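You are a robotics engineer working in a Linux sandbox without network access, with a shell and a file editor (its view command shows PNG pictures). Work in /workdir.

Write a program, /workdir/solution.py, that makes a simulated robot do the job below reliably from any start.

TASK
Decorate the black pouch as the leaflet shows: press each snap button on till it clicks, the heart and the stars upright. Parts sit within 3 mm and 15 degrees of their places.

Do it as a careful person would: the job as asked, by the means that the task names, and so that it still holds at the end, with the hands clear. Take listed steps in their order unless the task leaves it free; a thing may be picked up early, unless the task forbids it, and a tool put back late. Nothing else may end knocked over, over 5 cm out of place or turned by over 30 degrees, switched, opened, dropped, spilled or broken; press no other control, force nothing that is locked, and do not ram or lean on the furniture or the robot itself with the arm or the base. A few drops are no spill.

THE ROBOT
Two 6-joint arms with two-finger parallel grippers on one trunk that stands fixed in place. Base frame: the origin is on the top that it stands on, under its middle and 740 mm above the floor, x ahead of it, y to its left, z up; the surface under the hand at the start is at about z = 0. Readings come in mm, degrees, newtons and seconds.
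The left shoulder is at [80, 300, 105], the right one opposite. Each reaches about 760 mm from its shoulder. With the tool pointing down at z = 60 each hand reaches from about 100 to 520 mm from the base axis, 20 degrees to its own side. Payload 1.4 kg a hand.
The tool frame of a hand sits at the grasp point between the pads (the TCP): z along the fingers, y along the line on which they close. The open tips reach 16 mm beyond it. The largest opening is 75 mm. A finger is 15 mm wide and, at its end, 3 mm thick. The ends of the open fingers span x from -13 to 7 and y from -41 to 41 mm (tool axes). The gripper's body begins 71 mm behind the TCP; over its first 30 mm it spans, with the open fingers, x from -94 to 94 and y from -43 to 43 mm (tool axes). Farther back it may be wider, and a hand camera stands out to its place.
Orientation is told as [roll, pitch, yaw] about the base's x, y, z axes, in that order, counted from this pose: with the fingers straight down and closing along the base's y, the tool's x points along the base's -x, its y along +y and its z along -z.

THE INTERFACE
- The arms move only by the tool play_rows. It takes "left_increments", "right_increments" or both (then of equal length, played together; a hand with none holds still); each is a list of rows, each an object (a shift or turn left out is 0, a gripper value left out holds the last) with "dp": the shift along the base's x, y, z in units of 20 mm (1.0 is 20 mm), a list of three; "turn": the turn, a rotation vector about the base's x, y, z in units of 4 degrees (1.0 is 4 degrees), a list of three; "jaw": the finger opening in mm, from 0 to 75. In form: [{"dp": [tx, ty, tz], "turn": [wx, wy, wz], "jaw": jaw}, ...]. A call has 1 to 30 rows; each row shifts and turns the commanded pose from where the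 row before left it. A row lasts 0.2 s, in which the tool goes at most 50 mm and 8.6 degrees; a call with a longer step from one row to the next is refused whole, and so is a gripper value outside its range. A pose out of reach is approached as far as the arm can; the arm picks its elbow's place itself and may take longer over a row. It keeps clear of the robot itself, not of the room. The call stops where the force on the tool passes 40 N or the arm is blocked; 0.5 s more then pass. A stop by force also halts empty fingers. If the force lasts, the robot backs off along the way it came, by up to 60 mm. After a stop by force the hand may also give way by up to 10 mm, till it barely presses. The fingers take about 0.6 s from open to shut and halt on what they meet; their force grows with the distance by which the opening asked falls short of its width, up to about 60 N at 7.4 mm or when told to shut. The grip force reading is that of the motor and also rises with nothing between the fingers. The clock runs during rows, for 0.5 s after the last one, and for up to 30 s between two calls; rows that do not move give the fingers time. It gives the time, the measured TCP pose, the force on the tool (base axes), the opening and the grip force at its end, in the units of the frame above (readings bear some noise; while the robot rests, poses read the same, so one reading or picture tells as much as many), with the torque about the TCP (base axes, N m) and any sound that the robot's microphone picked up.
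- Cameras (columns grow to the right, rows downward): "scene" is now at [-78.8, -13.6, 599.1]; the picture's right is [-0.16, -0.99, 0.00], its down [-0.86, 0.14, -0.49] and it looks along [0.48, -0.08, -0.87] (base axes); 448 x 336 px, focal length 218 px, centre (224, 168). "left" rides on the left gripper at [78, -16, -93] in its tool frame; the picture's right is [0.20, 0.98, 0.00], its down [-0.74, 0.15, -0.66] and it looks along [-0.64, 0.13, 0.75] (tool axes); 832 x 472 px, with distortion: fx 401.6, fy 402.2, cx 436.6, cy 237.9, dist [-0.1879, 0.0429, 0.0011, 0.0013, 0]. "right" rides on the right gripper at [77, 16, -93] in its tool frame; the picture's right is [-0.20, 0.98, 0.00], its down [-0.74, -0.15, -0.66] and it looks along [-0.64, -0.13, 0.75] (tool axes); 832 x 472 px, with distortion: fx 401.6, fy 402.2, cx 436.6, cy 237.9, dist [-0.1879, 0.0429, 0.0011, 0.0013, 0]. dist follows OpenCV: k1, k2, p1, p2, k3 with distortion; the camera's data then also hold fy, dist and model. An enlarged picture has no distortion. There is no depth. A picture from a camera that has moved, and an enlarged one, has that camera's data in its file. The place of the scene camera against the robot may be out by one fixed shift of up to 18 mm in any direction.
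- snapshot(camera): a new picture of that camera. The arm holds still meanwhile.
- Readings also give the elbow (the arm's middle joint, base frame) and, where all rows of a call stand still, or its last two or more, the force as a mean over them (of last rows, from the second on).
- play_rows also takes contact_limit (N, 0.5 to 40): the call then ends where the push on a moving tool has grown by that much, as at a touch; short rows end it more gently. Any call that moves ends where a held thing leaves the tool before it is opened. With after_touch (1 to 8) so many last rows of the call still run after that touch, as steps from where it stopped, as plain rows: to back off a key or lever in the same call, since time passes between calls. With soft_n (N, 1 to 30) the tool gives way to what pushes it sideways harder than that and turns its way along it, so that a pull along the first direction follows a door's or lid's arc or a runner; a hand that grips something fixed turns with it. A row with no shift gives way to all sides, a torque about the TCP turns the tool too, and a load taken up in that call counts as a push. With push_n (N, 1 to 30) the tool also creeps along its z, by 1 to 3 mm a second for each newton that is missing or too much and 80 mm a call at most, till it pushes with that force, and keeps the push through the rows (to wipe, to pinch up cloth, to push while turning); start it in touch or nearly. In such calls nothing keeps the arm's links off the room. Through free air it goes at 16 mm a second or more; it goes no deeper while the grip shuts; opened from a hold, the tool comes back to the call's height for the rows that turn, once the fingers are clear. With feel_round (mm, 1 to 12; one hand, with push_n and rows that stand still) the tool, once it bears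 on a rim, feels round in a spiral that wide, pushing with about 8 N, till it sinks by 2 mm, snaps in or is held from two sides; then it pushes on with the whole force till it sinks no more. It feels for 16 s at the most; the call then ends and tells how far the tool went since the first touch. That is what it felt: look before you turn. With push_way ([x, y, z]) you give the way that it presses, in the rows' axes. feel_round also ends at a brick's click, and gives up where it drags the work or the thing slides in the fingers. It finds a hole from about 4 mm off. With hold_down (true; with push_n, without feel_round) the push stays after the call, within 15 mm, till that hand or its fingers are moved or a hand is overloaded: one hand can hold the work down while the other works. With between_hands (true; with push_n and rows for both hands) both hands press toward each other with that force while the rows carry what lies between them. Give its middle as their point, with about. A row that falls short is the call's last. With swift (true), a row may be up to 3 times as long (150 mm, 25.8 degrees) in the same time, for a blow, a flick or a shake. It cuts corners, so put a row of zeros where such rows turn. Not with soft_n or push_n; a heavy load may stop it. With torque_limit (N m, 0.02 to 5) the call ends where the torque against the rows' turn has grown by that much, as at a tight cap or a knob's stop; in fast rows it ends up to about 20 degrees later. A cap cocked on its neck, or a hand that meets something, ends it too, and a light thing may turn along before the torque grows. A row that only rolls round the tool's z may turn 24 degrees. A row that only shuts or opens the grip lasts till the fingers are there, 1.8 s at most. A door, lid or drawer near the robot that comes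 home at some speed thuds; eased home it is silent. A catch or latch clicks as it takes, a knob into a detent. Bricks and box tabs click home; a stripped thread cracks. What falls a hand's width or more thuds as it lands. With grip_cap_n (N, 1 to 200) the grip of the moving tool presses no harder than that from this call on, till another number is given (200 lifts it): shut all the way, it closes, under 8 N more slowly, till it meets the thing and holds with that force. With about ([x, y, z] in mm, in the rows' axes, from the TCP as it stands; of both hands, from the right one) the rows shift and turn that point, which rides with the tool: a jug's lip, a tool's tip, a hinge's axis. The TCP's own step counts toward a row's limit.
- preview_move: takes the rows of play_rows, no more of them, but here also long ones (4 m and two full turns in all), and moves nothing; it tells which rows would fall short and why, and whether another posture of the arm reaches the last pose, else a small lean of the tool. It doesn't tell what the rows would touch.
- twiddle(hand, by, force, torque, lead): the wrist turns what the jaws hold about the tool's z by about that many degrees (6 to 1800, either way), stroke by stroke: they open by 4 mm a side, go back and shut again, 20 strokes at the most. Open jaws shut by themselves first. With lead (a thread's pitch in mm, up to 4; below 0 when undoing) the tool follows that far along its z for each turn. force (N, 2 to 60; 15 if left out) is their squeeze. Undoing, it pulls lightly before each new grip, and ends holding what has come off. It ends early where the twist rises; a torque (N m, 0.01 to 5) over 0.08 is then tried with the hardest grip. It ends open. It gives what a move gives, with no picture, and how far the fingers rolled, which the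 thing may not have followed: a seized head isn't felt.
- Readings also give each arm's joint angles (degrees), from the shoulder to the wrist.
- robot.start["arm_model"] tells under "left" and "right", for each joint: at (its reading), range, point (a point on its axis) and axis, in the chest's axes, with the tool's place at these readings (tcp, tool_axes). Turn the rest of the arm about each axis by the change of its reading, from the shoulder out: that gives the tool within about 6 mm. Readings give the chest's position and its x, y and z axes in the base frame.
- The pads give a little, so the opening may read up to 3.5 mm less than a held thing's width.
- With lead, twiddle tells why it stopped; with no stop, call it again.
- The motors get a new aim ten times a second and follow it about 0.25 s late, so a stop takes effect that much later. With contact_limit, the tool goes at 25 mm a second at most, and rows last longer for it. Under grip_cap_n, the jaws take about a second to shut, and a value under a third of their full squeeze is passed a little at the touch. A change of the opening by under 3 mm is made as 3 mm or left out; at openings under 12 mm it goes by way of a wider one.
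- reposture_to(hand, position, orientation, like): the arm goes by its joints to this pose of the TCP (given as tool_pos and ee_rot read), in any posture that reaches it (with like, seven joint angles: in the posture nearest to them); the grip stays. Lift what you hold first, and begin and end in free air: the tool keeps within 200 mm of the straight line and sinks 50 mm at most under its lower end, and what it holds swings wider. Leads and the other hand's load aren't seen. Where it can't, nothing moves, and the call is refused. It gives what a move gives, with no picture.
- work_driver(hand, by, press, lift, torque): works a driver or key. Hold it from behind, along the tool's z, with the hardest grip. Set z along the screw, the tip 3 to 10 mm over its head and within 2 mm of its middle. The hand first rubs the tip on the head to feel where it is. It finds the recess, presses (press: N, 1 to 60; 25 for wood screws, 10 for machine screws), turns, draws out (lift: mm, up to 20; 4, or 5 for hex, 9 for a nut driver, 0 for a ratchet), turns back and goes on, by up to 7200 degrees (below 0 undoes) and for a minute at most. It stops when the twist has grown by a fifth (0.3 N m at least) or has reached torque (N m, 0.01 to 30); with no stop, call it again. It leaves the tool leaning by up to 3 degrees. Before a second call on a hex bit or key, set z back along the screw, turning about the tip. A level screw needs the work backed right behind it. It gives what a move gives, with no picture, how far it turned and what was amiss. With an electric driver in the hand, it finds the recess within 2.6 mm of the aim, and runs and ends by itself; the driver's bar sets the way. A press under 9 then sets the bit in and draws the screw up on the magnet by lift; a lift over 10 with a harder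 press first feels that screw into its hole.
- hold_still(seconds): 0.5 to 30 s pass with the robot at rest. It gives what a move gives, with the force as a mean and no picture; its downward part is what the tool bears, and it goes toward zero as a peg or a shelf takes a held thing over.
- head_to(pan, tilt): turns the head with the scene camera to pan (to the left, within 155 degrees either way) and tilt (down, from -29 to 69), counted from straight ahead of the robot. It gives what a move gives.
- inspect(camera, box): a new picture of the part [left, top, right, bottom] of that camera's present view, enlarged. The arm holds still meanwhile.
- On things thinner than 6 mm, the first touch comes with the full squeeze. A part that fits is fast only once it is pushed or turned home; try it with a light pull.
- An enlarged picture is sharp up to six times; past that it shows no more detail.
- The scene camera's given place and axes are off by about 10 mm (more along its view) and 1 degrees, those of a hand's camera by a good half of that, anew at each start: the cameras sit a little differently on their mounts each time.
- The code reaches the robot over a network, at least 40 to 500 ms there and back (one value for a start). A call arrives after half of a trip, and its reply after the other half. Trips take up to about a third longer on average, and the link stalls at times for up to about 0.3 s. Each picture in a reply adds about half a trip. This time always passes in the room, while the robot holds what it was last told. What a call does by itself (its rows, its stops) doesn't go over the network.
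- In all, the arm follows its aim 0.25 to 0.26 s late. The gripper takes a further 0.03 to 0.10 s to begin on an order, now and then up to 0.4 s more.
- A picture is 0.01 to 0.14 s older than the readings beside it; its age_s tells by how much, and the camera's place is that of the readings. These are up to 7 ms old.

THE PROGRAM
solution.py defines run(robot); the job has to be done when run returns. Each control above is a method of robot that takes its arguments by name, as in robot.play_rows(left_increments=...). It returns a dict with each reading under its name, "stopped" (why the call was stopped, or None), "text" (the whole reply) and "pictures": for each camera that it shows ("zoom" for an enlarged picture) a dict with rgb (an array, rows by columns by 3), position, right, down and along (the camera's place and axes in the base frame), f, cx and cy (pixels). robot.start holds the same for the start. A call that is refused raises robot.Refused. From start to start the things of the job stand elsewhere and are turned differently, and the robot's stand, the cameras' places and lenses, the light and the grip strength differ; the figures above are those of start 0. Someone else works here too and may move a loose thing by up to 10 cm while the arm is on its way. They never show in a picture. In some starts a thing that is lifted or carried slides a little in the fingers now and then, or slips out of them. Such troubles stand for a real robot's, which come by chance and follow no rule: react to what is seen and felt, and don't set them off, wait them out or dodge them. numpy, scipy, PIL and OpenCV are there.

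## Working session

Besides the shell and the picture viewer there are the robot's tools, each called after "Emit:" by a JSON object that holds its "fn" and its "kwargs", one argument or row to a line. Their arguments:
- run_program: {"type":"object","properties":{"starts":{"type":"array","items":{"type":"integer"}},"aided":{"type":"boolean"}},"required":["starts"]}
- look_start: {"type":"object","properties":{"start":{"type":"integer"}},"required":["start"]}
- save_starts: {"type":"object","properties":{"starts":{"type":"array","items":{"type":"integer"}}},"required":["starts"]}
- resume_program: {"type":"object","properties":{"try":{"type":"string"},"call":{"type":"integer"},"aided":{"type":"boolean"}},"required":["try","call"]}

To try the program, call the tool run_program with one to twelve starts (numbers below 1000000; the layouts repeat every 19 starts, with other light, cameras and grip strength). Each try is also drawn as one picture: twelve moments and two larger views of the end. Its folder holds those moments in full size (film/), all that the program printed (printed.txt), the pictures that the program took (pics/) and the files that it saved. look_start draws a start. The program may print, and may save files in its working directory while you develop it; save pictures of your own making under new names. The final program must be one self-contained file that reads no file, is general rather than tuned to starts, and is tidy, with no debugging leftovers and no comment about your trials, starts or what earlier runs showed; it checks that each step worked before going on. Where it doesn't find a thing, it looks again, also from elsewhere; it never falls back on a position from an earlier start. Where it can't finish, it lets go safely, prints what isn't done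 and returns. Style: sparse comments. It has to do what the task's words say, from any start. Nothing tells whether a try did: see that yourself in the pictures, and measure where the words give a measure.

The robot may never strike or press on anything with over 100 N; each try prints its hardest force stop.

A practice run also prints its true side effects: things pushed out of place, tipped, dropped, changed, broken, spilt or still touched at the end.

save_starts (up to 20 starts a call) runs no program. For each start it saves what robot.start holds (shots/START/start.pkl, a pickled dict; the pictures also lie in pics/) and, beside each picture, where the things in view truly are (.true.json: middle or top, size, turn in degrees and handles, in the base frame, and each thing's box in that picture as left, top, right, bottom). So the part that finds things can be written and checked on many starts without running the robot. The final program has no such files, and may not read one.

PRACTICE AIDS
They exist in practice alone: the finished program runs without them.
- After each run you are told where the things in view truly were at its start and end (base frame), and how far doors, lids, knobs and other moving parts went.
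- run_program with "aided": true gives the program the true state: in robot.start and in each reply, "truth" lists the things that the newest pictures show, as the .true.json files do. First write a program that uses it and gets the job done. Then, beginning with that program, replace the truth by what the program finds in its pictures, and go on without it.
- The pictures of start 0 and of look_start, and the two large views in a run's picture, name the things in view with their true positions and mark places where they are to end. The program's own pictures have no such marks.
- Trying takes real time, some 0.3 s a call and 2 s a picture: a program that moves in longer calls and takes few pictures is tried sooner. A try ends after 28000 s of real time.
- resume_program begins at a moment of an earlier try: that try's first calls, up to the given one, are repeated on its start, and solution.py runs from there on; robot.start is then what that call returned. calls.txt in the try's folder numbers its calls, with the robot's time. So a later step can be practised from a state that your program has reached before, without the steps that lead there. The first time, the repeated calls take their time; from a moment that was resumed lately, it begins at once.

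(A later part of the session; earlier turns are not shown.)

```bash
cd /workdir; cat src/i_job*
```

```text
# ---------------------------------------------------------------- the job

Lead = namedtuple("Lead", "likeness kind place from_scene")
EXPECTED = 4.0
ROLLS = (0, 35, -35, 70, -70, 105, -105)
GOOD_FIT = 0.68
RELEASES = ((25, 0), (33, 0), (41, 0), (50, 11), (57, 22))  # the hand's slant, and the gap under the button that it needs
EDGE_LOSS = 0.006  # coloured edges show a little inside their place, so a button seems this much too far


class Job:
    def __init__(self, robot):
        self.link, self.room = Link(robot), Room()
        self.arms = [Arm(self.link, self.room, hand) for hand in SIDE]
        self.lens = View(robot.start["pictures"]["scene"])
        self.balance = mat_balance(self.lens, self.lens.pose, grid((110, 0), (60, 200), 8, 0).reshape(-1, 3))
        self.ready = []
        self.active = None
        self.pouch, self.pouch_key = None, 0
        self.seated, self.doubts = {}, []
        self.leads = []
        self.start_step()
        self.note_arms()

    def start_step(self):
        self.relays = self.topples = self.vain_searches = 0
        self.tried, self.met, self.snaps = [], [], self.link.snaps
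        for arm in self.arms:
            arm.setbacks = 0

    # ---- the two arms

    def note_arms(self):
        for arm, other in zip(self.arms, self.arms[::-1]):
            arm.neighbour = skeleton(other.hand, other.joints_now() if other.home is None else other.joints(other.standing(other.home)))

    def choose_home(self, arm, azimuths):
        """A place out of the way, as early in the list as the wall allows."""
        for azimuth in azimuths:
            stance = np.array([azimuth * SIDE[arm.hand], 230 if abs(azimuth) > 40 else 200, 125, 0, 0, 0])
            goal = arm.standing(stance)
            if arm.strain(goal) < 8 and arm.route(goal)[1] < 8:
                return stance
        return np.array([arm.joints_now()[0], 200, 130, 0, 0, 0])

    def use(self, arm):
        """Make way for an arm, or with None for the scene camera."""
        if self.active not in (None, arm):
            self.active.travel(self.active.standing(self.active.home))
        self.active = arm
        if arm and arm not in self.ready:
            self.find_fingers(arm)
            self.ready.append(arm)
            if self.pouch is not None and self.visit_pouch(arm, [self.pouch[:3, 3]]):
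                self.circle_pouch(arm)

    def find_fingers(self, arm):
        """Find where the camera truly sits on the hand, and its colour cast, over bare mat."""
        choices = []
        for azimuth in range(-75, 76, 15):
            for radius in (240, 290, 340):
                pose = arm.standing([azimuth, radius, 85, 0, 0, 0])
                bare = min(self.room.at(self.room.open, apply(pose, (-50, y, 0))) for y in (-55, 0, 55))
                choices.append((arm.strain(pose, 75) + (60 - min(bare, 60)) + abs(azimuth) / 50, pose))
        best = 0.0, None
        for _, pose in sorted(choices, key=lambda choice: choice[0])[:12:2]:
            arm.travel(pose, jaw=75)
            tool = inv(arm.eye_read)
            tool, share = fit_fingers(arm.zoom(apply(tool, (0, 0, 8)), 34), tool, arm.gap())
            note('fingers', h=arm.hand, tool=tool, share=share)
            best = max(best, (share, tool), key=lambda fit: fit[0])
            if share > 0.93:
                break
        if best[0] < 0.6:
            raise Setback(f"the {arm.hand} camera doesn't show the fingertips clearly")
        arm.eye = inv(best[1])
        arm.balance = mat_balance(arm.look(), arm.camera(), self.room.cells[self.room.open > 15])

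    # ---- looking from the head

    def scene(self, pan, tilt, zoom=1.0):
        self.link.call("head_to", pan=pan, tilt=tilt)
        middle = self.lens.size / 2
        view = self.link.picture("scene", None if zoom == 1 else np.r_[middle - middle / zoom, middle + middle / zoom])
        self.room.add(view, self.balance, robot_mask(view, {arm.hand: arm.joints_now() for arm in self.arms}))
        note('scene', J={arm.hand: arm.joints_now() for arm in self.arms}, zoom=zoom)
        return view

    def begin(self):
        """Map the table, park the arms and find the pouch."""
        for arm in self.arms:
            arm.home, self.active = None, arm
            arm.travel(arm.standing([np.clip(arm.joints_now()[0], -20, 20), 200, 130, 0, 0, 0]))
            self.note_arms()
        for tilt, pans in ((52, (25, -25)), (52, (0, 60, -60)), (38, (0, 45, -45))):
            for pan in pans:
                self.scene(pan, tilt)
            if self.room.find_bounds():
                break
        for arm in self.arms:
            self.active = arm
            arm.home = self.choose_home(arm, (130, 110, 90, 70, 50, 20, 0, -15) if self.room.wall else ())
            arm.travel(arm.standing(arm.home))
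            self.note_arms()
        self.active = None
        self.survey()
        for place in self.room.dark_places():
            arm = self.nearest_arm(place)
            self.use(arm)
            if self.visit_pouch(arm, [place]):
                return self.circle_pouch(arm)
        raise Setback("the pouch isn't to be seen")

    def survey(self):
        self.use(None)
        self.leads = [lead for lead in self.leads if not lead.from_scene]
        views = [self.scene(pan, tilt, 2.0) for pan, tilt in ((55, 46), (0, 62), (-55, 46))]
        self.room.find_bounds()
        for view in views:
            self.add_leads(view, view.pose, self.balance, True)

    def add_leads(self, view, camera, balance, from_scene):
        for kind, place, likeness, mat in spot_buttons(view, camera, balance):
            on_pouch = self.pouch is not None and beyond_pouch(self.pouch, place) < 15
            likeness *= 0.15 + 0.85 * max(mat, 0.5 * on_pouch)
            higher = on_plane(frame(None, camera[:3, 3]), place - camera[:3, 3], SOCKET_TOP + 7)
            if likeness > 0.1 and self.room.open_table(place) and not self.is_seated(kind, higher, 16):
                self.leads.append(Lead(likeness, kind, place, from_scene))

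    def is_seated(self, kind, place, radius):
        """Whether what is seen at a place may be a button that is on the pouch already."""
        return any(norm((apply(self.pouch, SOCKETS[step]) - place)[:2]) < radius * (1.5 if STEPS[step][0] == kind else 1)
                   for step in self.seated)

    # ---- the pouch

    def look_from(self, arm, place, height, rolls=ROLLS, backs=(12,)):
        """The cost and the best pose for looking at a place."""
        azimuth = heading(place - foot(arm.hand))
        best = 3 * BARRED, None
        for back in backs:
            for roll in rolls:
                for tilt in (0, -12, -24, 12, 24):
                    rot = rz(azimuth + roll) @ ry(tilt) @ DOWN
                    pose = frame(rot, place * [1, 1, 0] + rz(azimuth + roll)[:, 0] * (back + 0.9 * height * np.tan(np.radians(tilt))) + height * UP)
                    cost = arm.strain(pose, 75) + abs(roll) / 60 + abs(tilt) / 10 + abs(back - backs[0]) / 15
                    best = min(best, (cost, pose), key=lambda choice: choice[0])
            if best[0] < 6:
                break
        return best

    def find_pouch(self, arm, view, seated, middle):
        """The camera's pose in the pouch's frame and the sockets' shares, or None."""
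        camera = arm.camera()
        fits = [search_pouch(view, camera, arm.balance, middle, 210, seated)]
        if self.pouch is not None:
            fits.append(fit_pouch(view, inv(self.pouch) @ camera, seated))
        quality, pose, shares = fit_pouch(view, max(fits, key=lambda fit: fit[0])[1], seated)
        note('pouch', h=arm.hand, q=quality, pose=pose, seated=dict(seated), cam=camera, shares=shares)
        unmoved = self.pouch is not None and norm(twist(inv(self.pouch) @ camera @ inv(pose))) < 6
        return (pose, shares) if quality > (2.8 if unmoved else 3.8) else None

    def see_pouch(self, arm, middle=None):
        """Measure the pouch from where the hand is; gives the picture, or None."""
        view = arm.look()
        middle = self.pouch[:2, 3] if middle is None else middle
        found = self.find_pouch(arm, view, self.seated, middle)
        if found is None:
            return None
        seen = arm.camera() @ inv(found[0])
        first = not any(flat for *_, flat, _ in arm.sights)
        if not first and (norm((seen - self.pouch)[:2, 3]) > 14 or abs(turn_of(seen @ inv(self.pouch))[2]) > 5):
            self.pouch_key += 1
        tie = middle if first and norm(seen[:2, 3] - middle) < 45 else None
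        arm.learn(inv(found[0]), ("pouch", self.pouch_key), True, tie)
        self.pouch = arm.camera() @ inv(found[0])
        return view

    def visit_pouch(self, arm, places):
        """Go and look for the pouch at some places."""
        for place in places:
            for rolls in (ROLLS, (60, -60, 90, -90)):
                cost, pose = self.look_from(arm, place, 90, rolls, (0, -50, -100, -150, -200))
                if cost < BARRED:
                    arm.travel(pose, jaw=None if arm.width else 75)
                    if self.see_pouch(arm, place[:2]):
                        return True
        return False

    def circle_pouch(self, arm):
        """See the pouch from both sides, which shows an arm its errors."""
        for rolls in ((45, 25, 65), (-45, -25, -65)):
            cost, pose = self.look_from(arm, self.pouch[:3, 3], 70, rolls, (0, -50, -100))
            if cost < 20:
                arm.travel(pose)
                self.see_pouch(arm)

    def regain_pouch(self, arm):
        if not self.visit_pouch(arm, [self.pouch[:3, 3]]):
            self.survey()
            self.use(arm)
            if not self.visit_pouch(arm, self.room.dark_places()):
                raise Setback("the pouch isn't to be seen")

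    # ---- finding a button

    def nearest_arm(self, place):
        choices = [(self.look_from(arm, place, TRAVEL, backs=(12, -30, -80))[0] + norm((place - foot(arm.hand))[:2]) / 100
                    + 2 * (arm is not self.active) + arm.reluctance() / 4, arm) for arm in self.arms]
        return min(choices, key=lambda choice: choice[0])[1]

    def floor_at(self, place):
        return 14.0 * (beyond_pouch(self.pouch, place) < 0)

    def measure(self, arm, kind, place):
        """How well a button of that kind fits what the hand's camera shows at a place, and its pose in the camera's frame."""
        camera = arm.camera()
        view = arm.zoom(apply(inv(camera), place), 26)
        hues = hue_map(view, arm.balance)
        scale = view.f[0] / apply(inv(camera), place)[2]

        def masks(pixels, close):
            labels, largest = patches(pixels, close * scale)
            return [labels == k for k in largest[:2] if 14 < (labels == k).sum() / scale ** 2 < 900]

        coloured = [mask for pixels in colour_maps(hues, kind) for mask in masks(pixels, 2.5)
                    if abs(np.median(wrap(hues[0][mask] - COLOURS[kind][0]))) < 0.65 * COLOURS[kind][1]]
        trials = [(0.03 * tipped, mask, SHAPES[kind], tipped) for tipped in (False, True) for mask in coloured]
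        if kind == "heart":
            tint = tints(view, arm.balance)
            trials += [(0.08, mask, HEART_BACK, False) for pixels in (metal_map(tint), ~mat_map(tint)) for mask in masks(pixels, 0)]
        best = 0.0, None
        for doubt, mask, shape, tipped in trials:
            if doubt and best[0] > 0.84:
                break
            for image in contrasts(view, kind, shape):
                pose, quality = measure_button(view, image, mask, shape, camera, self.floor_at(place), tipped)
                best = max(best, (quality - doubt, pose), key=lambda fit: fit[0])
        note('measure', h=arm.hand, kind=kind, q=best[0], pose=best[1], cam=camera, balance=arm.balance, place=place)
        return best[0], stud_side(view, best[1]) if kind == "star" and best[0] > GOOD_FIT else best[1]

    def peer(self, arm, lead, rolls):
        """Look for a lead's button from one side. Gives how well it shows and its pose."""
        likeness, kind, place, from_scene = lead
        expected = likeness == EXPECTED
        for _ in range(2):
            cost, pose = self.look_from(arm, place, TRAVEL, rolls, (12, -30, -80))
            if cost >= BARRED:
                break
            arm.travel(pose, jaw=75)
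            before = len(self.leads)
            self.add_leads(arm.look(), arm.camera(), arm.balance, False)
            near = [new for new in self.leads[before:] if new.kind == kind and norm((new.place - place)[:2]) < (130 if expected else 70)]
            if not near:
                break
            sights = []
            for new in sorted(near, key=lambda new: norm((new.place - place)[:2]) / 100 - new.likeness)[:3 if expected else 1]:
                if all(quality <= GOOD_FIT and norm(new.place - spot) > 10 for quality, _, spot in sights):
                    sights.append((*self.measure(arm, kind, new.place), new.place))
            quality, local, spot = max(sights, key=lambda sight: sight[0])
            if quality > GOOD_FIT:
                button = arm.camera() @ local
                if self.is_seated(kind, button[:3, 3], 9):
                    break
                if lean_of(button) < 25 and abs(button[2, 3]) < 7:
                    arm.learn(local, object(), False, place if from_scene and norm((spot - place)[:2]) < 40 else None)
                if plainness(kind, inv(local)[:3, 3]) < 0.3:
                    quality = GOOD_FIT + quality / 20
                return quality, arm.camera() @ local
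            if norm((spot - place)[:2]) < 22:
                return quality, None
            place, from_scene = spot, False
        return 0.0, None

    def examine(self, arm, lead):
        """Go and look for a lead's button, from more sides if it ought to be there or shows ill. Gives its pose, or None."""
        self.use(arm)
        best = 0.0, None
        for rolls in (ROLLS, (70, 105, 35), (-70, -105, -35)):
            best = max(best, self.peer(arm, lead, rolls), key=lambda sight: sight[0])
            if best[0] > 0.76 or (best[0] < 0.52 and lead.likeness < EXPECTED):
                break
        return best[1]

    def leads_for(self, kind):
        """The places where a button may be, the likeliest first."""
        taken = [max((lead for lead in self.leads if lead.kind == other), key=lambda lead: lead.likeness, default=None)
                 for other in COLOURS if other not in (kind, "star")]

        def worth(lead):
            claimed = any(other and 0.5 < other.likeness and norm(other.place - lead.place) < 14 for other in taken)
            return (lead.likeness + 0.3 * lead.from_scene) * (0.4 if claimed else 1)

        return sorted((lead for lead in self.leads if lead.kind == kind), key=worth, reverse=True)

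    def expect(self, kind, place):
        self.leads.append(Lead(EXPECTED, kind, np.r_[place[:2], 10.0], False))
        return self.leads[-1]

    def forget(self, kind, place, radius):
< truncated lines 303-468 >
...idth = inv(arm.pose()) @ button, width
        arm.jaw(0)
        note('shut', miss=miss, gap=arm.gap(), held=held)
        if not width - 4.5 < arm.gap() < width + 2.5:
            arm.let_go()
            raise Setback(f"the fingers didn't shut on the {kind} button")
        self.forget(kind, button[:3, 3], 50)
        self.forget(None, button[:3, 3], 18)
        arm.held, arm.surety = held, 0.0
        arm.climb(shifted(arm.pose(), 14 * UP))
        self.check_hold(arm, kind)

    def fetch(self, step):
        """Find a step's button and pick it up. Gives the arm that holds it."""
        kind = STEPS[step][0]
        while True:
            arm, button = self.locate(kind)
            cost, taker, grasp, width = self.choose_grasp(step, button, self.arms)
            awkward = on_edge(button) and (cost > 90 or arm.setbacks > 1)
            if not (awkward and self.topples < 2 and self.topple(arm, kind, button)):
                break
        if taker not in (None, arm):
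            button = self.examine(taker, self.expect(kind, apply(button, SHAPES[kind].middle)))
            if button is None:
                raise Setback(f"the {kind} button isn't where it was")
            _, taker, grasp, width = self.choose_grasp(step, button, [taker])
        if taker is None:
            raise Setback(f"no hand can get at the {kind} button")
        self.take(taker, kind, button, grasp, width)
        return taker

    # ---- putting it down

    def bare_spots(self, arm):
        """Places on the mat near an arm that have room round them."""
        room = self.room
        return [spot for spot in room.cells[::7, ::7].reshape(-1, 3) if room.at(room.open, spot) > 40
                and norm(spot - foot(arm.hand)) < 520 and room.at(room.outside, spot) < -70 and room.open_table(spot)
                and all(norm((lead.place - spot)[:2]) > 50 for lead in self.leads if lead.likeness > 0.5)
                and beyond_pouch(self.pouch, spot) > 40]

    def put_away(self, arm, kind):
        """Put down what the fingers hold, however it sits in them."""
        choices = []
        for spot in self.bare_spots(arm):
            pose = frame(rz(heading(spot - foot(arm.hand))) @ DOWN, spot + (TIP + 20) * UP)
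            choices.append((arm.strain(pose) + norm(spot - arm.pose()[:3, 3]) / 100 - min(self.room.at(self.room.open, spot), 80) / 20, pose))
        cost, pose = min(choices, key=lambda choice: choice[0], default=(BARRED, None))
        if cost > BARRED / 2:
            raise Setback(f"there is no room to put the {kind} button down")
        arm.travel(pose)
        arm.glide(pose)
        arm.push(2, 10)
        self.expect(kind, pose[:3, 3])
        arm.let_go()

    def set_down(self, arm, step):
        """Put the held button on the bare mat, as upright as may be, where it is handier."""
        kind, held, width = STEPS[step][0], arm.held, arm.width
        lean = angle(held[:3, 2], -UP)
        spots = self.bare_spots(arm)
        finishers = []
        for other in self.arms:
            for price, grasp, wide, name in grasps(kind, resting(kind, rx(-HEART_LEAN * (kind == "heart")), np.zeros(3))):
                if name[1] in (-18, 0, 18) and all(name != f[4] or other is not f[1] for f in finishers):
                    finishers.append((price + best_seat(other, step, inv(grasp), wide, self.pouch, self.seated)[0], other, grasp, wide, name))
        _, other, grasp, wide, _ = min(finishers, key=lambda finisher: finisher[0])
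        spots.sort(key=lambda spot: max(abs(norm(spot - foot(a.hand)) - 300) for a in (arm, other)) - 0.7 * min(self.room.at(self.room.open, spot), 110))
        period = SHAPES[kind].period or 18
        best = (3 * BARRED,)
        for spot in spots[:14]:
            after = [other.strain(tool, wide + OPENING) + abs(other.joints(tool)[5]) / 50 if other.joints(tool) is not None else BARRED
                     for tool in (resting(kind, rz(spin), spot) @ grasp for spin in SPINS)]
            for slant, gap in {(min(lean, most), gap) for most, gap in RELEASES if lean > 115 or not gap}:
                for spin in SPINS:
                    rot = rz(spin) @ DOWN @ align(turn(unit(np.cross(-UP, held[:3, 2])) * slant) @ -UP, -UP)
                    button = shifted(resting(kind, rot @ held[:3, :3], spot), gap * UP)
                    tool = button @ inv(held)
                    cost = arm.strain(tool, width + 7) + 0.5 * max(0, min(lean, 41) - slant) + 0.5 * gap
                    if cost < min(best[0], BARRED):
                        turned = round(heading(button[:3, 0]) / 18)
                        cost += falls_back(lean - slant)
                        cost += arm.strain(arm.raised(tool), width) + abs(arm.joints(tool)[5]) / 80 - 0.05 * min(self.room.at(self.room.open, spot), 90)
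                        cost += min(after[(turned + k) % len(SPINS)] for k in range(0, len(SPINS), period // 18)) / (1 if lean < 60 else 20)
                        best = min(best, (cost, button, gap), key=lambda choice: choice[0])
        self.relays += 1
        if best[0] >= 2 * BARRED:
            return self.put_away(arm, kind)
        _, button, gap = best
        tool, spot = button @ inv(held), apply(button, SHAPES[kind].middle)
        note('relay', kind=kind, h=arm.hand, button=button, cost=best[0], lean=lean, gap=gap)
        arm.travel(tool)
        self.check_hold(arm, kind)
        tool = resting(kind, (tool @ arm.held)[:3, :3], spot) @ inv(arm.held)
        arm.glide(shifted(tool, (gap + 9) * UP))
        if gap:
            arm.glide(shifted(tool, gap * UP))
        else:
            arm.push(2, 8)
        self.expect(kind, spot)
        arm.let_go()

    # ---- pressing it on

    def seat_for(self, arm, step):
        """The best seat for the held button, or None if it had better be taken anew."""
        if angle(arm.held[:3, 2], -UP) > 33 or lowest_tip(arm.held, arm.gap()) < -1.5:
            return None
        cost, seat = best_seat(arm, step, arm.held, arm.width, self.pouch, self.seated)
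        return seat if cost < min(self.relay_price() + 5, BARRED) else None

    def hover(self, arm, step, seat):
        """Bring the held button over its socket and measure both. Gives the seat, or None as seat_for does."""
        for _ in range(5):
            if seat is None:
                seat = self.seat_for(arm, step)
                if seat is None:
                    return None
                arm.travel(self.pouch @ seat @ inv(arm.held))
            base = self.pouch @ seat @ inv(arm.held)
            arm.creep(base, 19, 1.5, 3)
            if not self.see_pouch(arm):
                self.regain_pouch(arm)
                seat = None
                continue
            self.check_hold(arm, STEPS[step][0])
            goal = self.pouch @ seat @ inv(arm.held)
            off, turned = norm((goal - base)[:3, 3]), norm(turn_of(goal @ inv(base)))
            if off > 25 or turned > 12 or arm.strain(goal, arm.gap()) >= BARRED or self.seat_for(arm, step) is None:
                seat = None
            elif off < 8 and turned < 6:
                return seat
        raise Setback(f"the {STEPS[step][0]} button doesn't come to rest over its socket")

    def push_in(self, arm, base, forces):
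        """Lower the stud on to the socket and push till it snaps, which it tells; the hand ends unloaded."""
        snaps = self.link.snaps
        arm.creep(base, 2.5, 0.4)
        arm.trim((inv(arm.pose()) @ shifted(base, 2.5 * UP))[1, 3])
        note('aimed', miss=inv(base) @ arm.pose())
        if arm.gap() < arm.width - 4.5:
            arm.held = None
            raise Setback("the button has turned in the fingers")
        for force in forces:
            if self.link.snaps == snaps:
                arm.push(force, 8)
                note('push', force=force, text=self.link.state['text'], z=(arm.pose() - base)[2, 3], F=arm.reading('wrist_force'))
        arm.push(1, 10)
        return self.link.snaps > snaps

    def stud_depth(self, arm, step):
        """How far the stud seems to be from the level of the socket's top along the line of sight, or None."""
        found = self.find_pouch(arm, arm.look(), self.seated, self.pouch[:2, 3])
        self.check_hold(arm, STEPS[step][0])
        if found is None:
            return None
        tool, held = found[0] @ inv(arm.eye), arm.held
        sight = unit((held - arm.eye)[:3, 3])
        note('touch', stud=inv(frame(None, SOCKETS[step])) @ tool @ held, deeper=(SOCKET_TOP - (tool @ held)[2, 3]) / (tool[:3, :3] @ sight)[2])
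        return (SOCKET_TOP - (tool @ held)[2, 3]) / (tool[:3, :3] @ sight)[2]

    def lift_off(self, arm, step):
        """Lift the button after a push that didn't snap. False if the pouch comes along."""
        arm.play([{}])
        arm.ease()
        low = arm.pose()[2, 3]
        arm.climb(shifted(arm.pose(), 18 * UP))
        depth = self.stud_depth(arm, step)
        return depth is None or depth > 2 or arm.pose()[2, 3] < low + 10

    def press(self, arm, step):
        """Press the held button on. False if it has to be taken anew."""
        seat, distance = None, None
        for attempt, aside in enumerate(((0, 0), (0, 0), (0, 0), (0, 1.5), (0, -1.5))):
            seat = self.hover(arm, step, seat)
            if seat is None:
                return False
            sight = (arm.held - arm.eye)[:3, 3]
            deeper = 0.0 if distance is None else np.clip(distance - norm(sight), -6, 4)
            stud = shifted(arm.held, deeper * unit(sight) + (*aside, 0))
            note('attempt', deeper=deeper)
            snaps, stuck = self.link.snaps, False
            try:
                if not self.push_in(arm, self.pouch @ seat @ inv(stud), (14, 24 if attempt < 2 else 30)):
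                    # The stud rests on the socket's top, which tells how far from the camera it truly is.
                    depth = self.stud_depth(arm, step)
                    distance = distance if depth is None else depth + norm((arm.held - arm.eye)[:3, 3])
                    stuck = not self.lift_off(arm, step)
                if stuck:
                    arm.push(24, 10)
                    arm.push(1, 10)
            finally:
                self.pouch_key += 1
                if stuck or self.link.snaps > snaps:
                    self.seated[step] = heading(seat[:3, 0])
            if step in self.seated:
                note('snapped', step=step, held=arm.held, eye=arm.eye, spin=self.seated[step])
                return True
            if angle(arm.held[:3, 2], -UP) > 22 or lowest_tip(arm.held, arm.gap()) < 0:
                break
        return False

    def confirm(self, arm, step):
        """See that a button has stayed on, in its place and upright."""
        kind, view = STEPS[step][0], self.see_pouch(arm)
        seat = self.pouch @ seated_pose(step, self.seated[step])
        button = self.refit(arm, kind, inv(arm.pose()) @ seat, (1.5, 1.5, 1.5, 2, 2, 8), 3)[0] if view else None
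        note('confirm', step=step, kind=kind, seat=seat, button=None if button is None else arm.pose() @ button, cam=inv(self.pouch) @ arm.camera())
        others = {other: spin for other, spin in self.seated.items() if other != step}
        loose = self.link.snaps <= self.snaps
        if button is not None and not (loose and self.link.popped):
            off = inv(seat) @ arm.pose() @ button
            self.seated[step] += heading(off[:3, 0]) * (SHAPES[kind] is not ROUND)
            if norm(off[:2, 3]) < 3 and abs(wrap(self.seated[step], SHAPES[kind].period or 1)) < 15:
                return
        elif view:
            found = self.find_pouch(arm, view, others, self.pouch[:2, 3])
            loose |= bool(found and found[1][step] > 0.75)
        if loose:
            self.seated, self.snaps, self.link.popped = others, self.link.snaps, False
            self.expect(kind, seat[:3, 3])
            raise Setback(f"the {kind} button didn't stay on")
        self.doubts.append(step)

    # ---- the whole

    def holder(self):
        return next((arm for arm in self.arms if arm.width), None)

    def do_step(self, step):
        while step not in self.seated:
            if self.vain_searches > 2:
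                raise Setback(f"no loose {STEPS[step][0]} button is to be seen")
            if self.relays > 7:
                raise Setback(f"the {STEPS[step][0]} button doesn't go on")
            arm = self.holder() or self.fetch(step)
            self.use(arm)
            if arm.held is None:
                self.put_away(arm, STEPS[step][0])
            elif not self.press(arm, step):
                self.set_down(arm, step)
        if self.holder():
            self.holder().let_go()
        self.confirm(self.active, step)

    def recover(self, step):
        """Get the working hand clear after a setback, and see whether it still holds its button."""
        arm = self.active
        if arm is None:
            return
        arm.setbacks += 1
        if arm.width and step in self.seated:
            arm.push(1, 10)
            return arm.let_go()
        if arm.width:
            arm.jaw(0)
            if arm.gap() < 5:
                self.expect(STEPS[step][0], arm.pose()[:3, 3])
                arm.held = arm.width = None
        if arm.pose()[2, 3] < 45:
            arm.back_off()
        arm.rise()

    def insist(self, action, step):
        """Do something, trying again after setbacks."""
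        for _ in range(12):
            try:
                return action()
            except TROUBLES as trouble:
                reason = trouble
                note('setback', text=traceback.format_exc() if not isinstance(trouble, Setback) else str(trouble), step=step)
            with suppress(*TROUBLES):
                self.recover(step)
        raise Setback(reason)

    def decorate(self):
        self.insist(self.begin, 0)
        for step in range(len(STEPS)):
            self.start_step()
            self.insist(lambda: self.do_step(step), step)

    def finish(self):
        """Leave nothing in the hands, park them and say what isn't done."""
        left = [step for step in range(len(STEPS)) if step not in self.seated]
        step = left[0] if left else len(STEPS) - 1
        with suppress(Setback):
            self.insist(lambda: self.holder() and self.put_away(self.holder(), STEPS[step][0]), step)
        if all(arm.home is not None for arm in self.arms):
            with suppress(Setback):
                self.insist(lambda: self.use(None), step)
        for step in left:
            print(f"Not done: the {STEPS[step][0]} button is not on.")
        for step in self.doubts:
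            print(f"The {STEPS[step][0]} button snapped in, but no picture confirmed its place and turn.")
        if not left:
            print("All ten buttons snapped in.")


def run(robot):
    job = Job(robot)
    try:
        job.decorate()
    except Setback as setback:
        print(f"Stopped: {setback}.")
    job.finish()
```

```bash
cd /workdir; sed -n 300,472p src/i_job.py
```

```text
        return self.leads[-1]

    def forget(self, kind, place, radius):
        self.leads = [lead for lead in self.leads if kind not in (None, lead.kind) or norm((lead.place - place)[:2]) > radius]

    def sweep(self):
        """Look over the table with the hands' cameras, a picture at each turn."""
        for arm in sorted(self.arms, key=lambda arm: arm is not self.active):
            for azimuth, radius, roll in ((75, 215, 0), (25, 215, 0), (-25, 215, 0), (-70, 215, 0), (40, 230, 100), (40, 230, -100), (-40, 230, -100), (110, 215, 0)):
                pose = arm.standing([azimuth * SIDE[arm.hand], radius, 135, 0, 0, roll * SIDE[arm.hand]])
                if arm.strain(pose, 75) < 20 and arm.route(pose)[1] < 20:
                    self.use(arm)
                    arm.travel(pose, jaw=0)
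                    self.add_leads(arm.look(), arm.camera(), arm.balance, False)
                    yield

    def searches(self):
        """Look further and further; at each turn, the least likeness that is worth a closer look."""
        yield 0.3
        self.survey()
        yield 0.3
        for _ in self.sweep():
            yield 0.3
        yield 0.0

    def locate(self, kind):
        """Find a loose button. Gives the arm that is over it and its pose."""
        expected = [lead for lead in self.leads_for(kind) if lead.likeness == EXPECTED][:1]
        for least in self.searches():
            for _ in range(6):
                leads = [lead for lead in self.leads_for(kind) if lead.likeness > least]
                if not leads:
                    break
                arm = self.nearest_arm(leads[0].place)
                try:
                    button = self.examine(arm, leads[0])
                finally:
                    self.forget(kind, leads[0].place, 30)
                if button is not None:
                    self.forget(kind, button[:3, 3], 30)
                    self.expect(kind, apply(button, SHAPES[kind].middle))
                    return arm, button
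        self.leads += expected
        self.vain_searches += 1
        raise Setback(f"no loose {kind} button is to be seen")

    # ---- taking it

    def neighbours(self, place):
        """The things round a loose button, as place and radius."""
        things = [(lead.place, 13) for lead in self.leads if lead.likeness > 0.5 and 24 < norm((lead.place - place)[:2]) < 70]
        return things + self.met + [(apply(self.pouch, SOCKETS[step]), 13) for step in self.seated]

    def topple(self, arm, kind, button):
        """Push over a button that stands on its edge, so that it falls on its stud. False if there is no room for that."""
        middle, way = apply(button, SHAPES[kind].middle), -unit(button[:3, 2] * [1, 1, 0])
        tip = np.r_[middle[:2], apply(button, SHAPES[kind].hull)[:, 2].min() + 15 - 3 * self.topples]
        things, choices = self.neighbours(middle), []
        if (self.room.at(self.room.wide_open, [middle + 18 * way, middle - 24 * way]) < (20, 8)).any():
            return False
        for spin in SPINS:
            for tilt in (0, -15, 15):
                rot = rz(heading(way) + spin) @ ry(tilt) @ DOWN
                start, end, landing = (frame(rot, tip + along * way - TIP * rot[:, 2]) for along in (-24, 4, 22))
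                cost = (arm.strain(start, 0) + arm.strain(end, 0) + arm.strain(start @ frame(None, (0, 0, -28)), 0) + abs(tilt) / 5
                        + 6 * abs(way @ rot[:, 0]) + crowding(start, 0, things) + crowding(landing, 0, things))
                choices.append((cost, start, end))
        cost, start, end = min(choices, key=lambda choice: choice[0])
        note('topple', kind=kind, h=arm.hand, cost=cost, button=button)
        if cost > 50:
            return False
        self.topples += 1
        arm.travel(start @ frame(None, (0, 0, -28)), jaw=0)
        arm.reach(start, (2, 2, 1.5))
        arm.glide(end, 4.0)
        arm.rise()
        return True

    def choose_grasp(self, step, button, arms):
        """The cost, the arm, the tool's pose in the button's frame and the width that suit the whole step best."""
        kind = STEPS[step][0]
        things = self.neighbours(apply(button, SHAPES[kind].middle))
        floor = apply(button, SHAPES[kind].hull)[:, 2].min()
        best, onward = (3 * BARRED, None, None, None), {}
        for arm in arms:
            for price, grasp, width, name in grasps(kind, button):
                tool = button @ grasp
                cost = price + arm.strain(tool, width + OPENING) + 1.5 * (arm is not self.active)
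                if cost >= BARRED or cost + arm.reluctance() >= best[0]:
                    continue
                cost += arm.strain(tool @ frame(None, (0, 0, -26)), width + OPENING)
                if floor < 6:
                    cost += squeeze(self.room.at(self.room.wide_open, apply(tool, fingertips(width + OPENING))).min(), 14)
                if cost >= BARRED:
                    continue
                cost += crowding(tool, width + OPENING, things) + (arm.joints(tool)[5] / 80) ** 2
                cost += 6 * sum(norm(turn_of(tool @ inv(old))) < 25 for old in self.tried)
                if (arm, name) not in onward:
                    lean = angle(grasp[:3, 2], -UP)
                    direct = best_seat(arm, step, inv(grasp), width, self.pouch, self.seated)[0] if lean < 30 else np.inf
                    onward[arm, name] = min(direct, self.relay_price() + 0.3 * max(0, lean - 30) + falls_back(lean - 52))
                best = min(best, (cost + onward[arm, name] + arm.reluctance(), arm, grasp, width), key=lambda choice: choice[0])
        note('grasp' if best[1] else 'nograsp', kind=kind, cost=best[0], h=best[1] and best[1].hand, grasp=best[2], button=button)
        return best

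    def relay_price(self):
        return 22.0 + 15 * self.relays

    def refit(self, arm, kind, held, spread, search, either_side=False):
        """Measure a button anew, from its pose in the tool's frame. Gives that, or None, and the share that fits."""
        tool = inv(arm.eye)
        view = arm.zoom(apply(tool @ held, SHAPES[kind].middle), 19 + search)
        shape, fits = shape_seen(kind, tool @ held), []
        for wider, image in product((1, 2), contrasts(view, kind, shape)):
            pose, share = fit_button(view, image, shape, tool @ held, np.array(spread) * wider, (tool, arm.gap()),
                                     (2.5,) * wider + (2, 1.5, 1, 0.6, 0.5), search * wider)
            pose, share = fit_button(view, image, shape, pose, spread, (tool, arm.gap()), (1, 0.6, 0.5), 0.4)
            fits.append((share, pose))
            if share > 0.82:
                break
        share, pose = max(fits, key=lambda fit: fit[0])
        note('fit', h=arm.hand, kind=kind, pose=pose, prior=tool @ held, q=share, fingers=(tool, arm.gap()), cam=arm.camera(), spread=spread, search=search)
        if share < 0.62:
            return None, share
        pose = shifted(pose, -EDGE_LOSS * pose[:3, 3])
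        return arm.eye @ (stud_side(view, pose, True) if kind == "star" and either_side else pose), share

    def check_hold(self, arm, kind):
        """Measure how the held button sits in the fingers now."""
        held, share = self.refit(arm, kind, arm.held, (3, 3, 3, 8, 8, 8), 4)
        if share < 0.8 and angle(arm.held[:3, 2], -UP) > 40 and arm.gap() > arm.width - 4.5:
            return
        if held is None:
            arm.held = None
            raise Setback(f"the {kind} button has slipped")
        old, new = (apply(pose, SHAPES[kind].middle) for pose in (arm.held, held))
        sight = unit(old - arm.eye[:3, 3])
        across = new - old - sight * (sight @ (new - old))
        if share < min(arm.surety, 0.92) and norm(across) < 1.5:
            # Glare and dark reflections make a button seem smaller or larger, and so farther or nearer.
            arm.held = shifted(arm.held, across)
        else:
            arm.held, arm.surety = held, share

    def take(self, arm, kind, button, grasp, width):
        self.tried.append(button @ grasp)
        arm.travel(button @ grasp @ frame(None, (0, 0, -26)), jaw=width + OPENING)
        least = 0.0
        for k, search in enumerate((7, 3, 3, 3, 3)):
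            back = max(least, drawn_back(kind, button, grasp, width))
            aim = grasp @ frame(None, (0, 0, -back))
            met = arm.reach(button @ aim @ frame(None, (0, 0, -18 * (k == 0))), (2, 2, 1) if k else 4)
            held, _ = self.refit(arm, kind, inv(arm.pose()) @ button, (4, 4, 4, *[4 if 35 < lean_of(button) < 160 else 1.5] * 2, 4), search, True)
            if held is None or norm(turn_of(inv(button) @ arm.pose() @ held)) > 25:
                raise Setback(f"the {kind} button doesn't lie as it did")
            button = arm.pose() @ held
            miss = (held @ aim)[:3, 3]
            if met is not None:
                short = (inv(met) @ button @ aim)[2, 3]
                if short > 5:
                    self.met += [(apply(button @ aim, (0, side * (arm.gap() / 2 + 2), TIP)), 7) for side in (-1, 1)]
                    raise Setback(f"the {arm.hand} hand has met something")
                least = back + max(short, 0) + 0.5
            if (np.abs(miss) < np.array([2.2, 2.5, 1.4 if met is None else 3.0]) * (1 + max(0, k - 1) / 5)).all():
                break
        else:
            raise Setback(f"the fingers don't get round the {kind} button")
        arm.trim(miss[1])
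        held, arm.width = inv(arm.pose()) @ button, width
        arm.jaw(0)
        note('shut', miss=miss, gap=arm.gap(), held=held)
        if not width - 4.5 < arm.gap() < width + 2.5:
            arm.let_go()
```

```bash
cd /workdir; cat src/h_plan.py; cat dev/build.py; cat dev/ed.py
```

```text
# ---------------------------------------------------------------- choosing how to hold a button and where to take it

SPINS = range(0, 360, 18)
TILTS = (0, -9, 9, -18, 18, -27, 27, -35, 35, -42, 42)
OPENING = 13.0
EYE = (78, 0, -93)


def holds(kind, upright):
    """Where the pads may meet a button: a price, the turn of their line, the point between them, the width there."""
    if kind == "heart":
        slanting = [(45 * upright, way - side * 47.4, np.array([side * 2.6, 2.4, 7.5]), 23.8) for side in (-1, 1) for way in (0, 180)]
        return [(0, spin, np.array([0, 5.5, 7.5]), 27.2) for spin in (90, 270)] + slanting
    if kind == "star":
        return [(0, spin + way, rz(spin) @ [0, 4.4, 7.5], 27.0) for spin in range(0, 360, 72) for way in (90, 270)]
    return [(0, spin, np.array([0, 0, 7.5]), 20.0) for spin in SPINS]


def fingertips(gap):
    return np.concatenate([finger(FINGER_END[:4], gap, side) for side in (-1, 1)])


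def on_edge(pose):
    return 60 < lean_of(pose) < 120


def falls_back(lean):
    """A cost for letting go of a button so far over that it falls on its face."""
    return 3.0 * np.clip(lean - 90, 0, 25)


def plainness(kind, eye):
    """How well a button shows from a place in its frame; 0.5 is enough to measure it."""
    facing = unit(eye - SHAPES[kind].middle)[2]
    return {"heart": max(facing, -0.7 * facing), "star": abs(facing)}.get(kind, facing + 0.5)


def lowest_tip(held, gap):
    """The fingertips' height over the stud's end of a button held at that pose in the tool's frame."""
    return apply(inv(held), fingertips(gap))[:, 2].min()


def drawn_back(kind, button, grasp, width):
    """How far a grasp has to be drawn back to keep the fingertips off the table, and later off the pouch."""
    lowest = {"heart": 2.6, "star": 1.8}.get(kind, 3.2)
    floor = apply(button, SHAPES[kind].hull)[:, 2].min()
    tips = apply(grasp, fingertips(width + OPENING))
    back = (floor + lowest - 0.3 - apply(button, tips)[:, 2].min()) / -(button @ grasp)[2, 2]
    return max(0.0, back, (lowest + 0.2 - tips[:, 2].min()) / -grasp[2, 2] if lean_of(button) < 35 else 0.0)


def grasps(kind, button):
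    """The ways to take a button as it lies: (price, the tool in the button's frame, width, a name for like ways)."""
    upright = lean_of(button) < 35
    depth, weight = (11.5, 0.25) if SHAPES[kind] is ROUND else (10.5, 0.5)
    for least, spin, middle, width in holds(kind, upright):
        for tilt in TILTS if upright else range(-180, 180, 8):
            rot = rz(spin) @ ry(tilt) @ DOWN
            axes = button[:3, :3] @ rot
            slant, skew = angle(axes[:, 2], -UP), abs(angle(axes[:, 1], UP) - 90)
            if slant > 43 or skew > 24:
                continue
            # On a flat button, slanting fingers reach lowest with one corner of their ends.
            corner = np.clip(1 - tilt / 9, -2.5, 2.5) if upright else np.clip(1 - 7 * axes[2, 0] * (not on_edge(button)), -2.5, 4.5)
            grasp = frame(rot, middle - rot @ [corner, 0, depth])
            back = drawn_back(kind, button, grasp, width)
            price = least + weight * back ** 2 + (skew / 7) ** 2 + (min(abs(tilt), 30) / 14) ** 2 + (slant / 25) ** 2
            if upright and kind == "star":
                price += (tilt / 8) ** 2
            if not upright:
                price += 30 * np.clip(0.5 - plainness(kind, apply(grasp, EYE)), 0, 0.7)
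            yield price, grasp @ frame(None, (0, 0, -back)), width, (spin % (SHAPES[kind].period or 1), tilt, round(back))


def seats(step):
    """The button's poses on the pouch that will do, with the stud's end on top of the socket, and their prices."""
    kind = STEPS[step][0]
    spins = {"heart": (0, -5, 5), "star": range(0, 360, 72)}.get(kind, SPINS)
    return [(3.0 * (kind == "heart" and spin != 0), frame(rz(spin), SOCKETS[step])) for spin in spins]


def crowding(tool, gap, things):
    """A cost for fingers that come near things, given as place and radius."""
    tips = apply(tool, np.r_[fingertips(gap), [(-11, s * (gap / 2 + 4), 6) for s in (-1, 1)]])
    room = min((norm((tips - place)[:, :2]).min() - radius for place, radius in things), default=99)
    return squeeze(max(room, 0), 7) + 5 * max(0, min(-room, 4))


def best_seat(arm, step, held, width, pouch, seated):
    """The cost and the seat that suit an arm best, with a button held at that pose in the tool's frame."""
    others = [(apply(pouch, SOCKETS[k]), 10 if SHAPES[STEPS[k][0]] is ROUND else 14) for k in seated]
    marks = apply(pouch, np.delete(SOCKETS, step, 0))
    best = 3 * BARRED, None
    for price, seat in seats(step):
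        tool = pouch @ seat @ inv(held)
        # Far out the arm is so soft that a push shoves the stud sideways.
        cost = price + arm.strain(tool, width) + max(0, norm((tool[:3, 3] - foot(arm.hand))[:2]) - 420) / 6
        if cost < min(best[0], BARRED):
            hover = shifted(tool, 20 * UP)
            ahead, aside, _ = apply(inv(hover), marks).T
            shown = (arm.lens.shows(arm.lens.project(apply(inv(hover @ arm.eye), marks)), 30) & (np.abs(aside) > -1.2 * ahead - 10)).sum()
            cost += (arm.strain(hover, width) + crowding(tool, width + 7, others) + 0.4 * (9 - shown)
                     + (arm.joints(tool)[5] / 70) ** 2)
            best = min(best, (cost, seat), key=lambda choice: choice[0])
    return best


def resting(kind, rot, place):
    """A button's pose with its middle over a place and its lowest point on the table."""
    shape = SHAPES[kind]
    return frame(rot, (*(place - rot @ shape.middle)[:2], -(shape.hull @ rot[2]).min()))
"python dev/build.py [experiment]  ->  solution.py; without an experiment the notes are stripped"
import glob,sys,re,ast,builtins,symtable
s=''.join(open(f).read() for f in sorted(glob.glob('src/[a-w]_*.py')))
if len(sys.argv)>1: s+=open('dev/dbg.py').read()+open('dev/%s.py'%sys.argv[1]).read()
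else: s=''.join(l for l in s.splitlines(True) if not l.lstrip().startswith('note('))
open('solution.py','w').write(s)
G={}; exec(compile(s,'solution.py','exec'),G)
def walk(t):
    for y in t.get_symbols():
        if y.is_global() and y.is_referenced() and y.get_name() not in G and not hasattr(builtins,y.get_name()): print('undefined',y.get_name(),'in',t.get_name())
    for c in t.get_children(): walk(c)
walk(symtable.symtable(s,'s','exec'))
T=ast.parse(s); defined={n.name for n in ast.walk(T) if isinstance(n,ast.FunctionDef)}|{n.attr for n in ast.walk(T) if isinstance(n,ast.Attribute) and isinstance(n.ctx,ast.Store)}
for n in ast.walk(T):
    if isinstance(n,ast.Attribute) and isinstance(n.value,ast.Name) and n.value.id in('self','arm','other','view','room') and n.attr not in defined|{'SIZE','likeness','place'}: print('attr?',n.attr,n.lineno)
if len(sys.argv)==1:
    for name in sorted(defined|{k for k in G if k.isupper()}):
        if len(re.findall(r'\b%s\b'%name,s))<2 and name not in('run',): print('unused',name)
print(len(s.splitlines()),'lines')
def sub(f,a,b,cnt=1):
    f={'a':'a_geom','c':'c_finger','d':'d_button','e':'e_pouch','f':'f_room','g':'g_arm','h':'h_plan','i':'i_job'}[f]; f='/workdir/src/%s.py'%f
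    s=open(f).read(); assert s.count(a)>=1,(f,a); assert cnt!=1 or s.count(a)==1,(f,a,s.count(a)); open(f,'w').write(s.replace(a,b))
```

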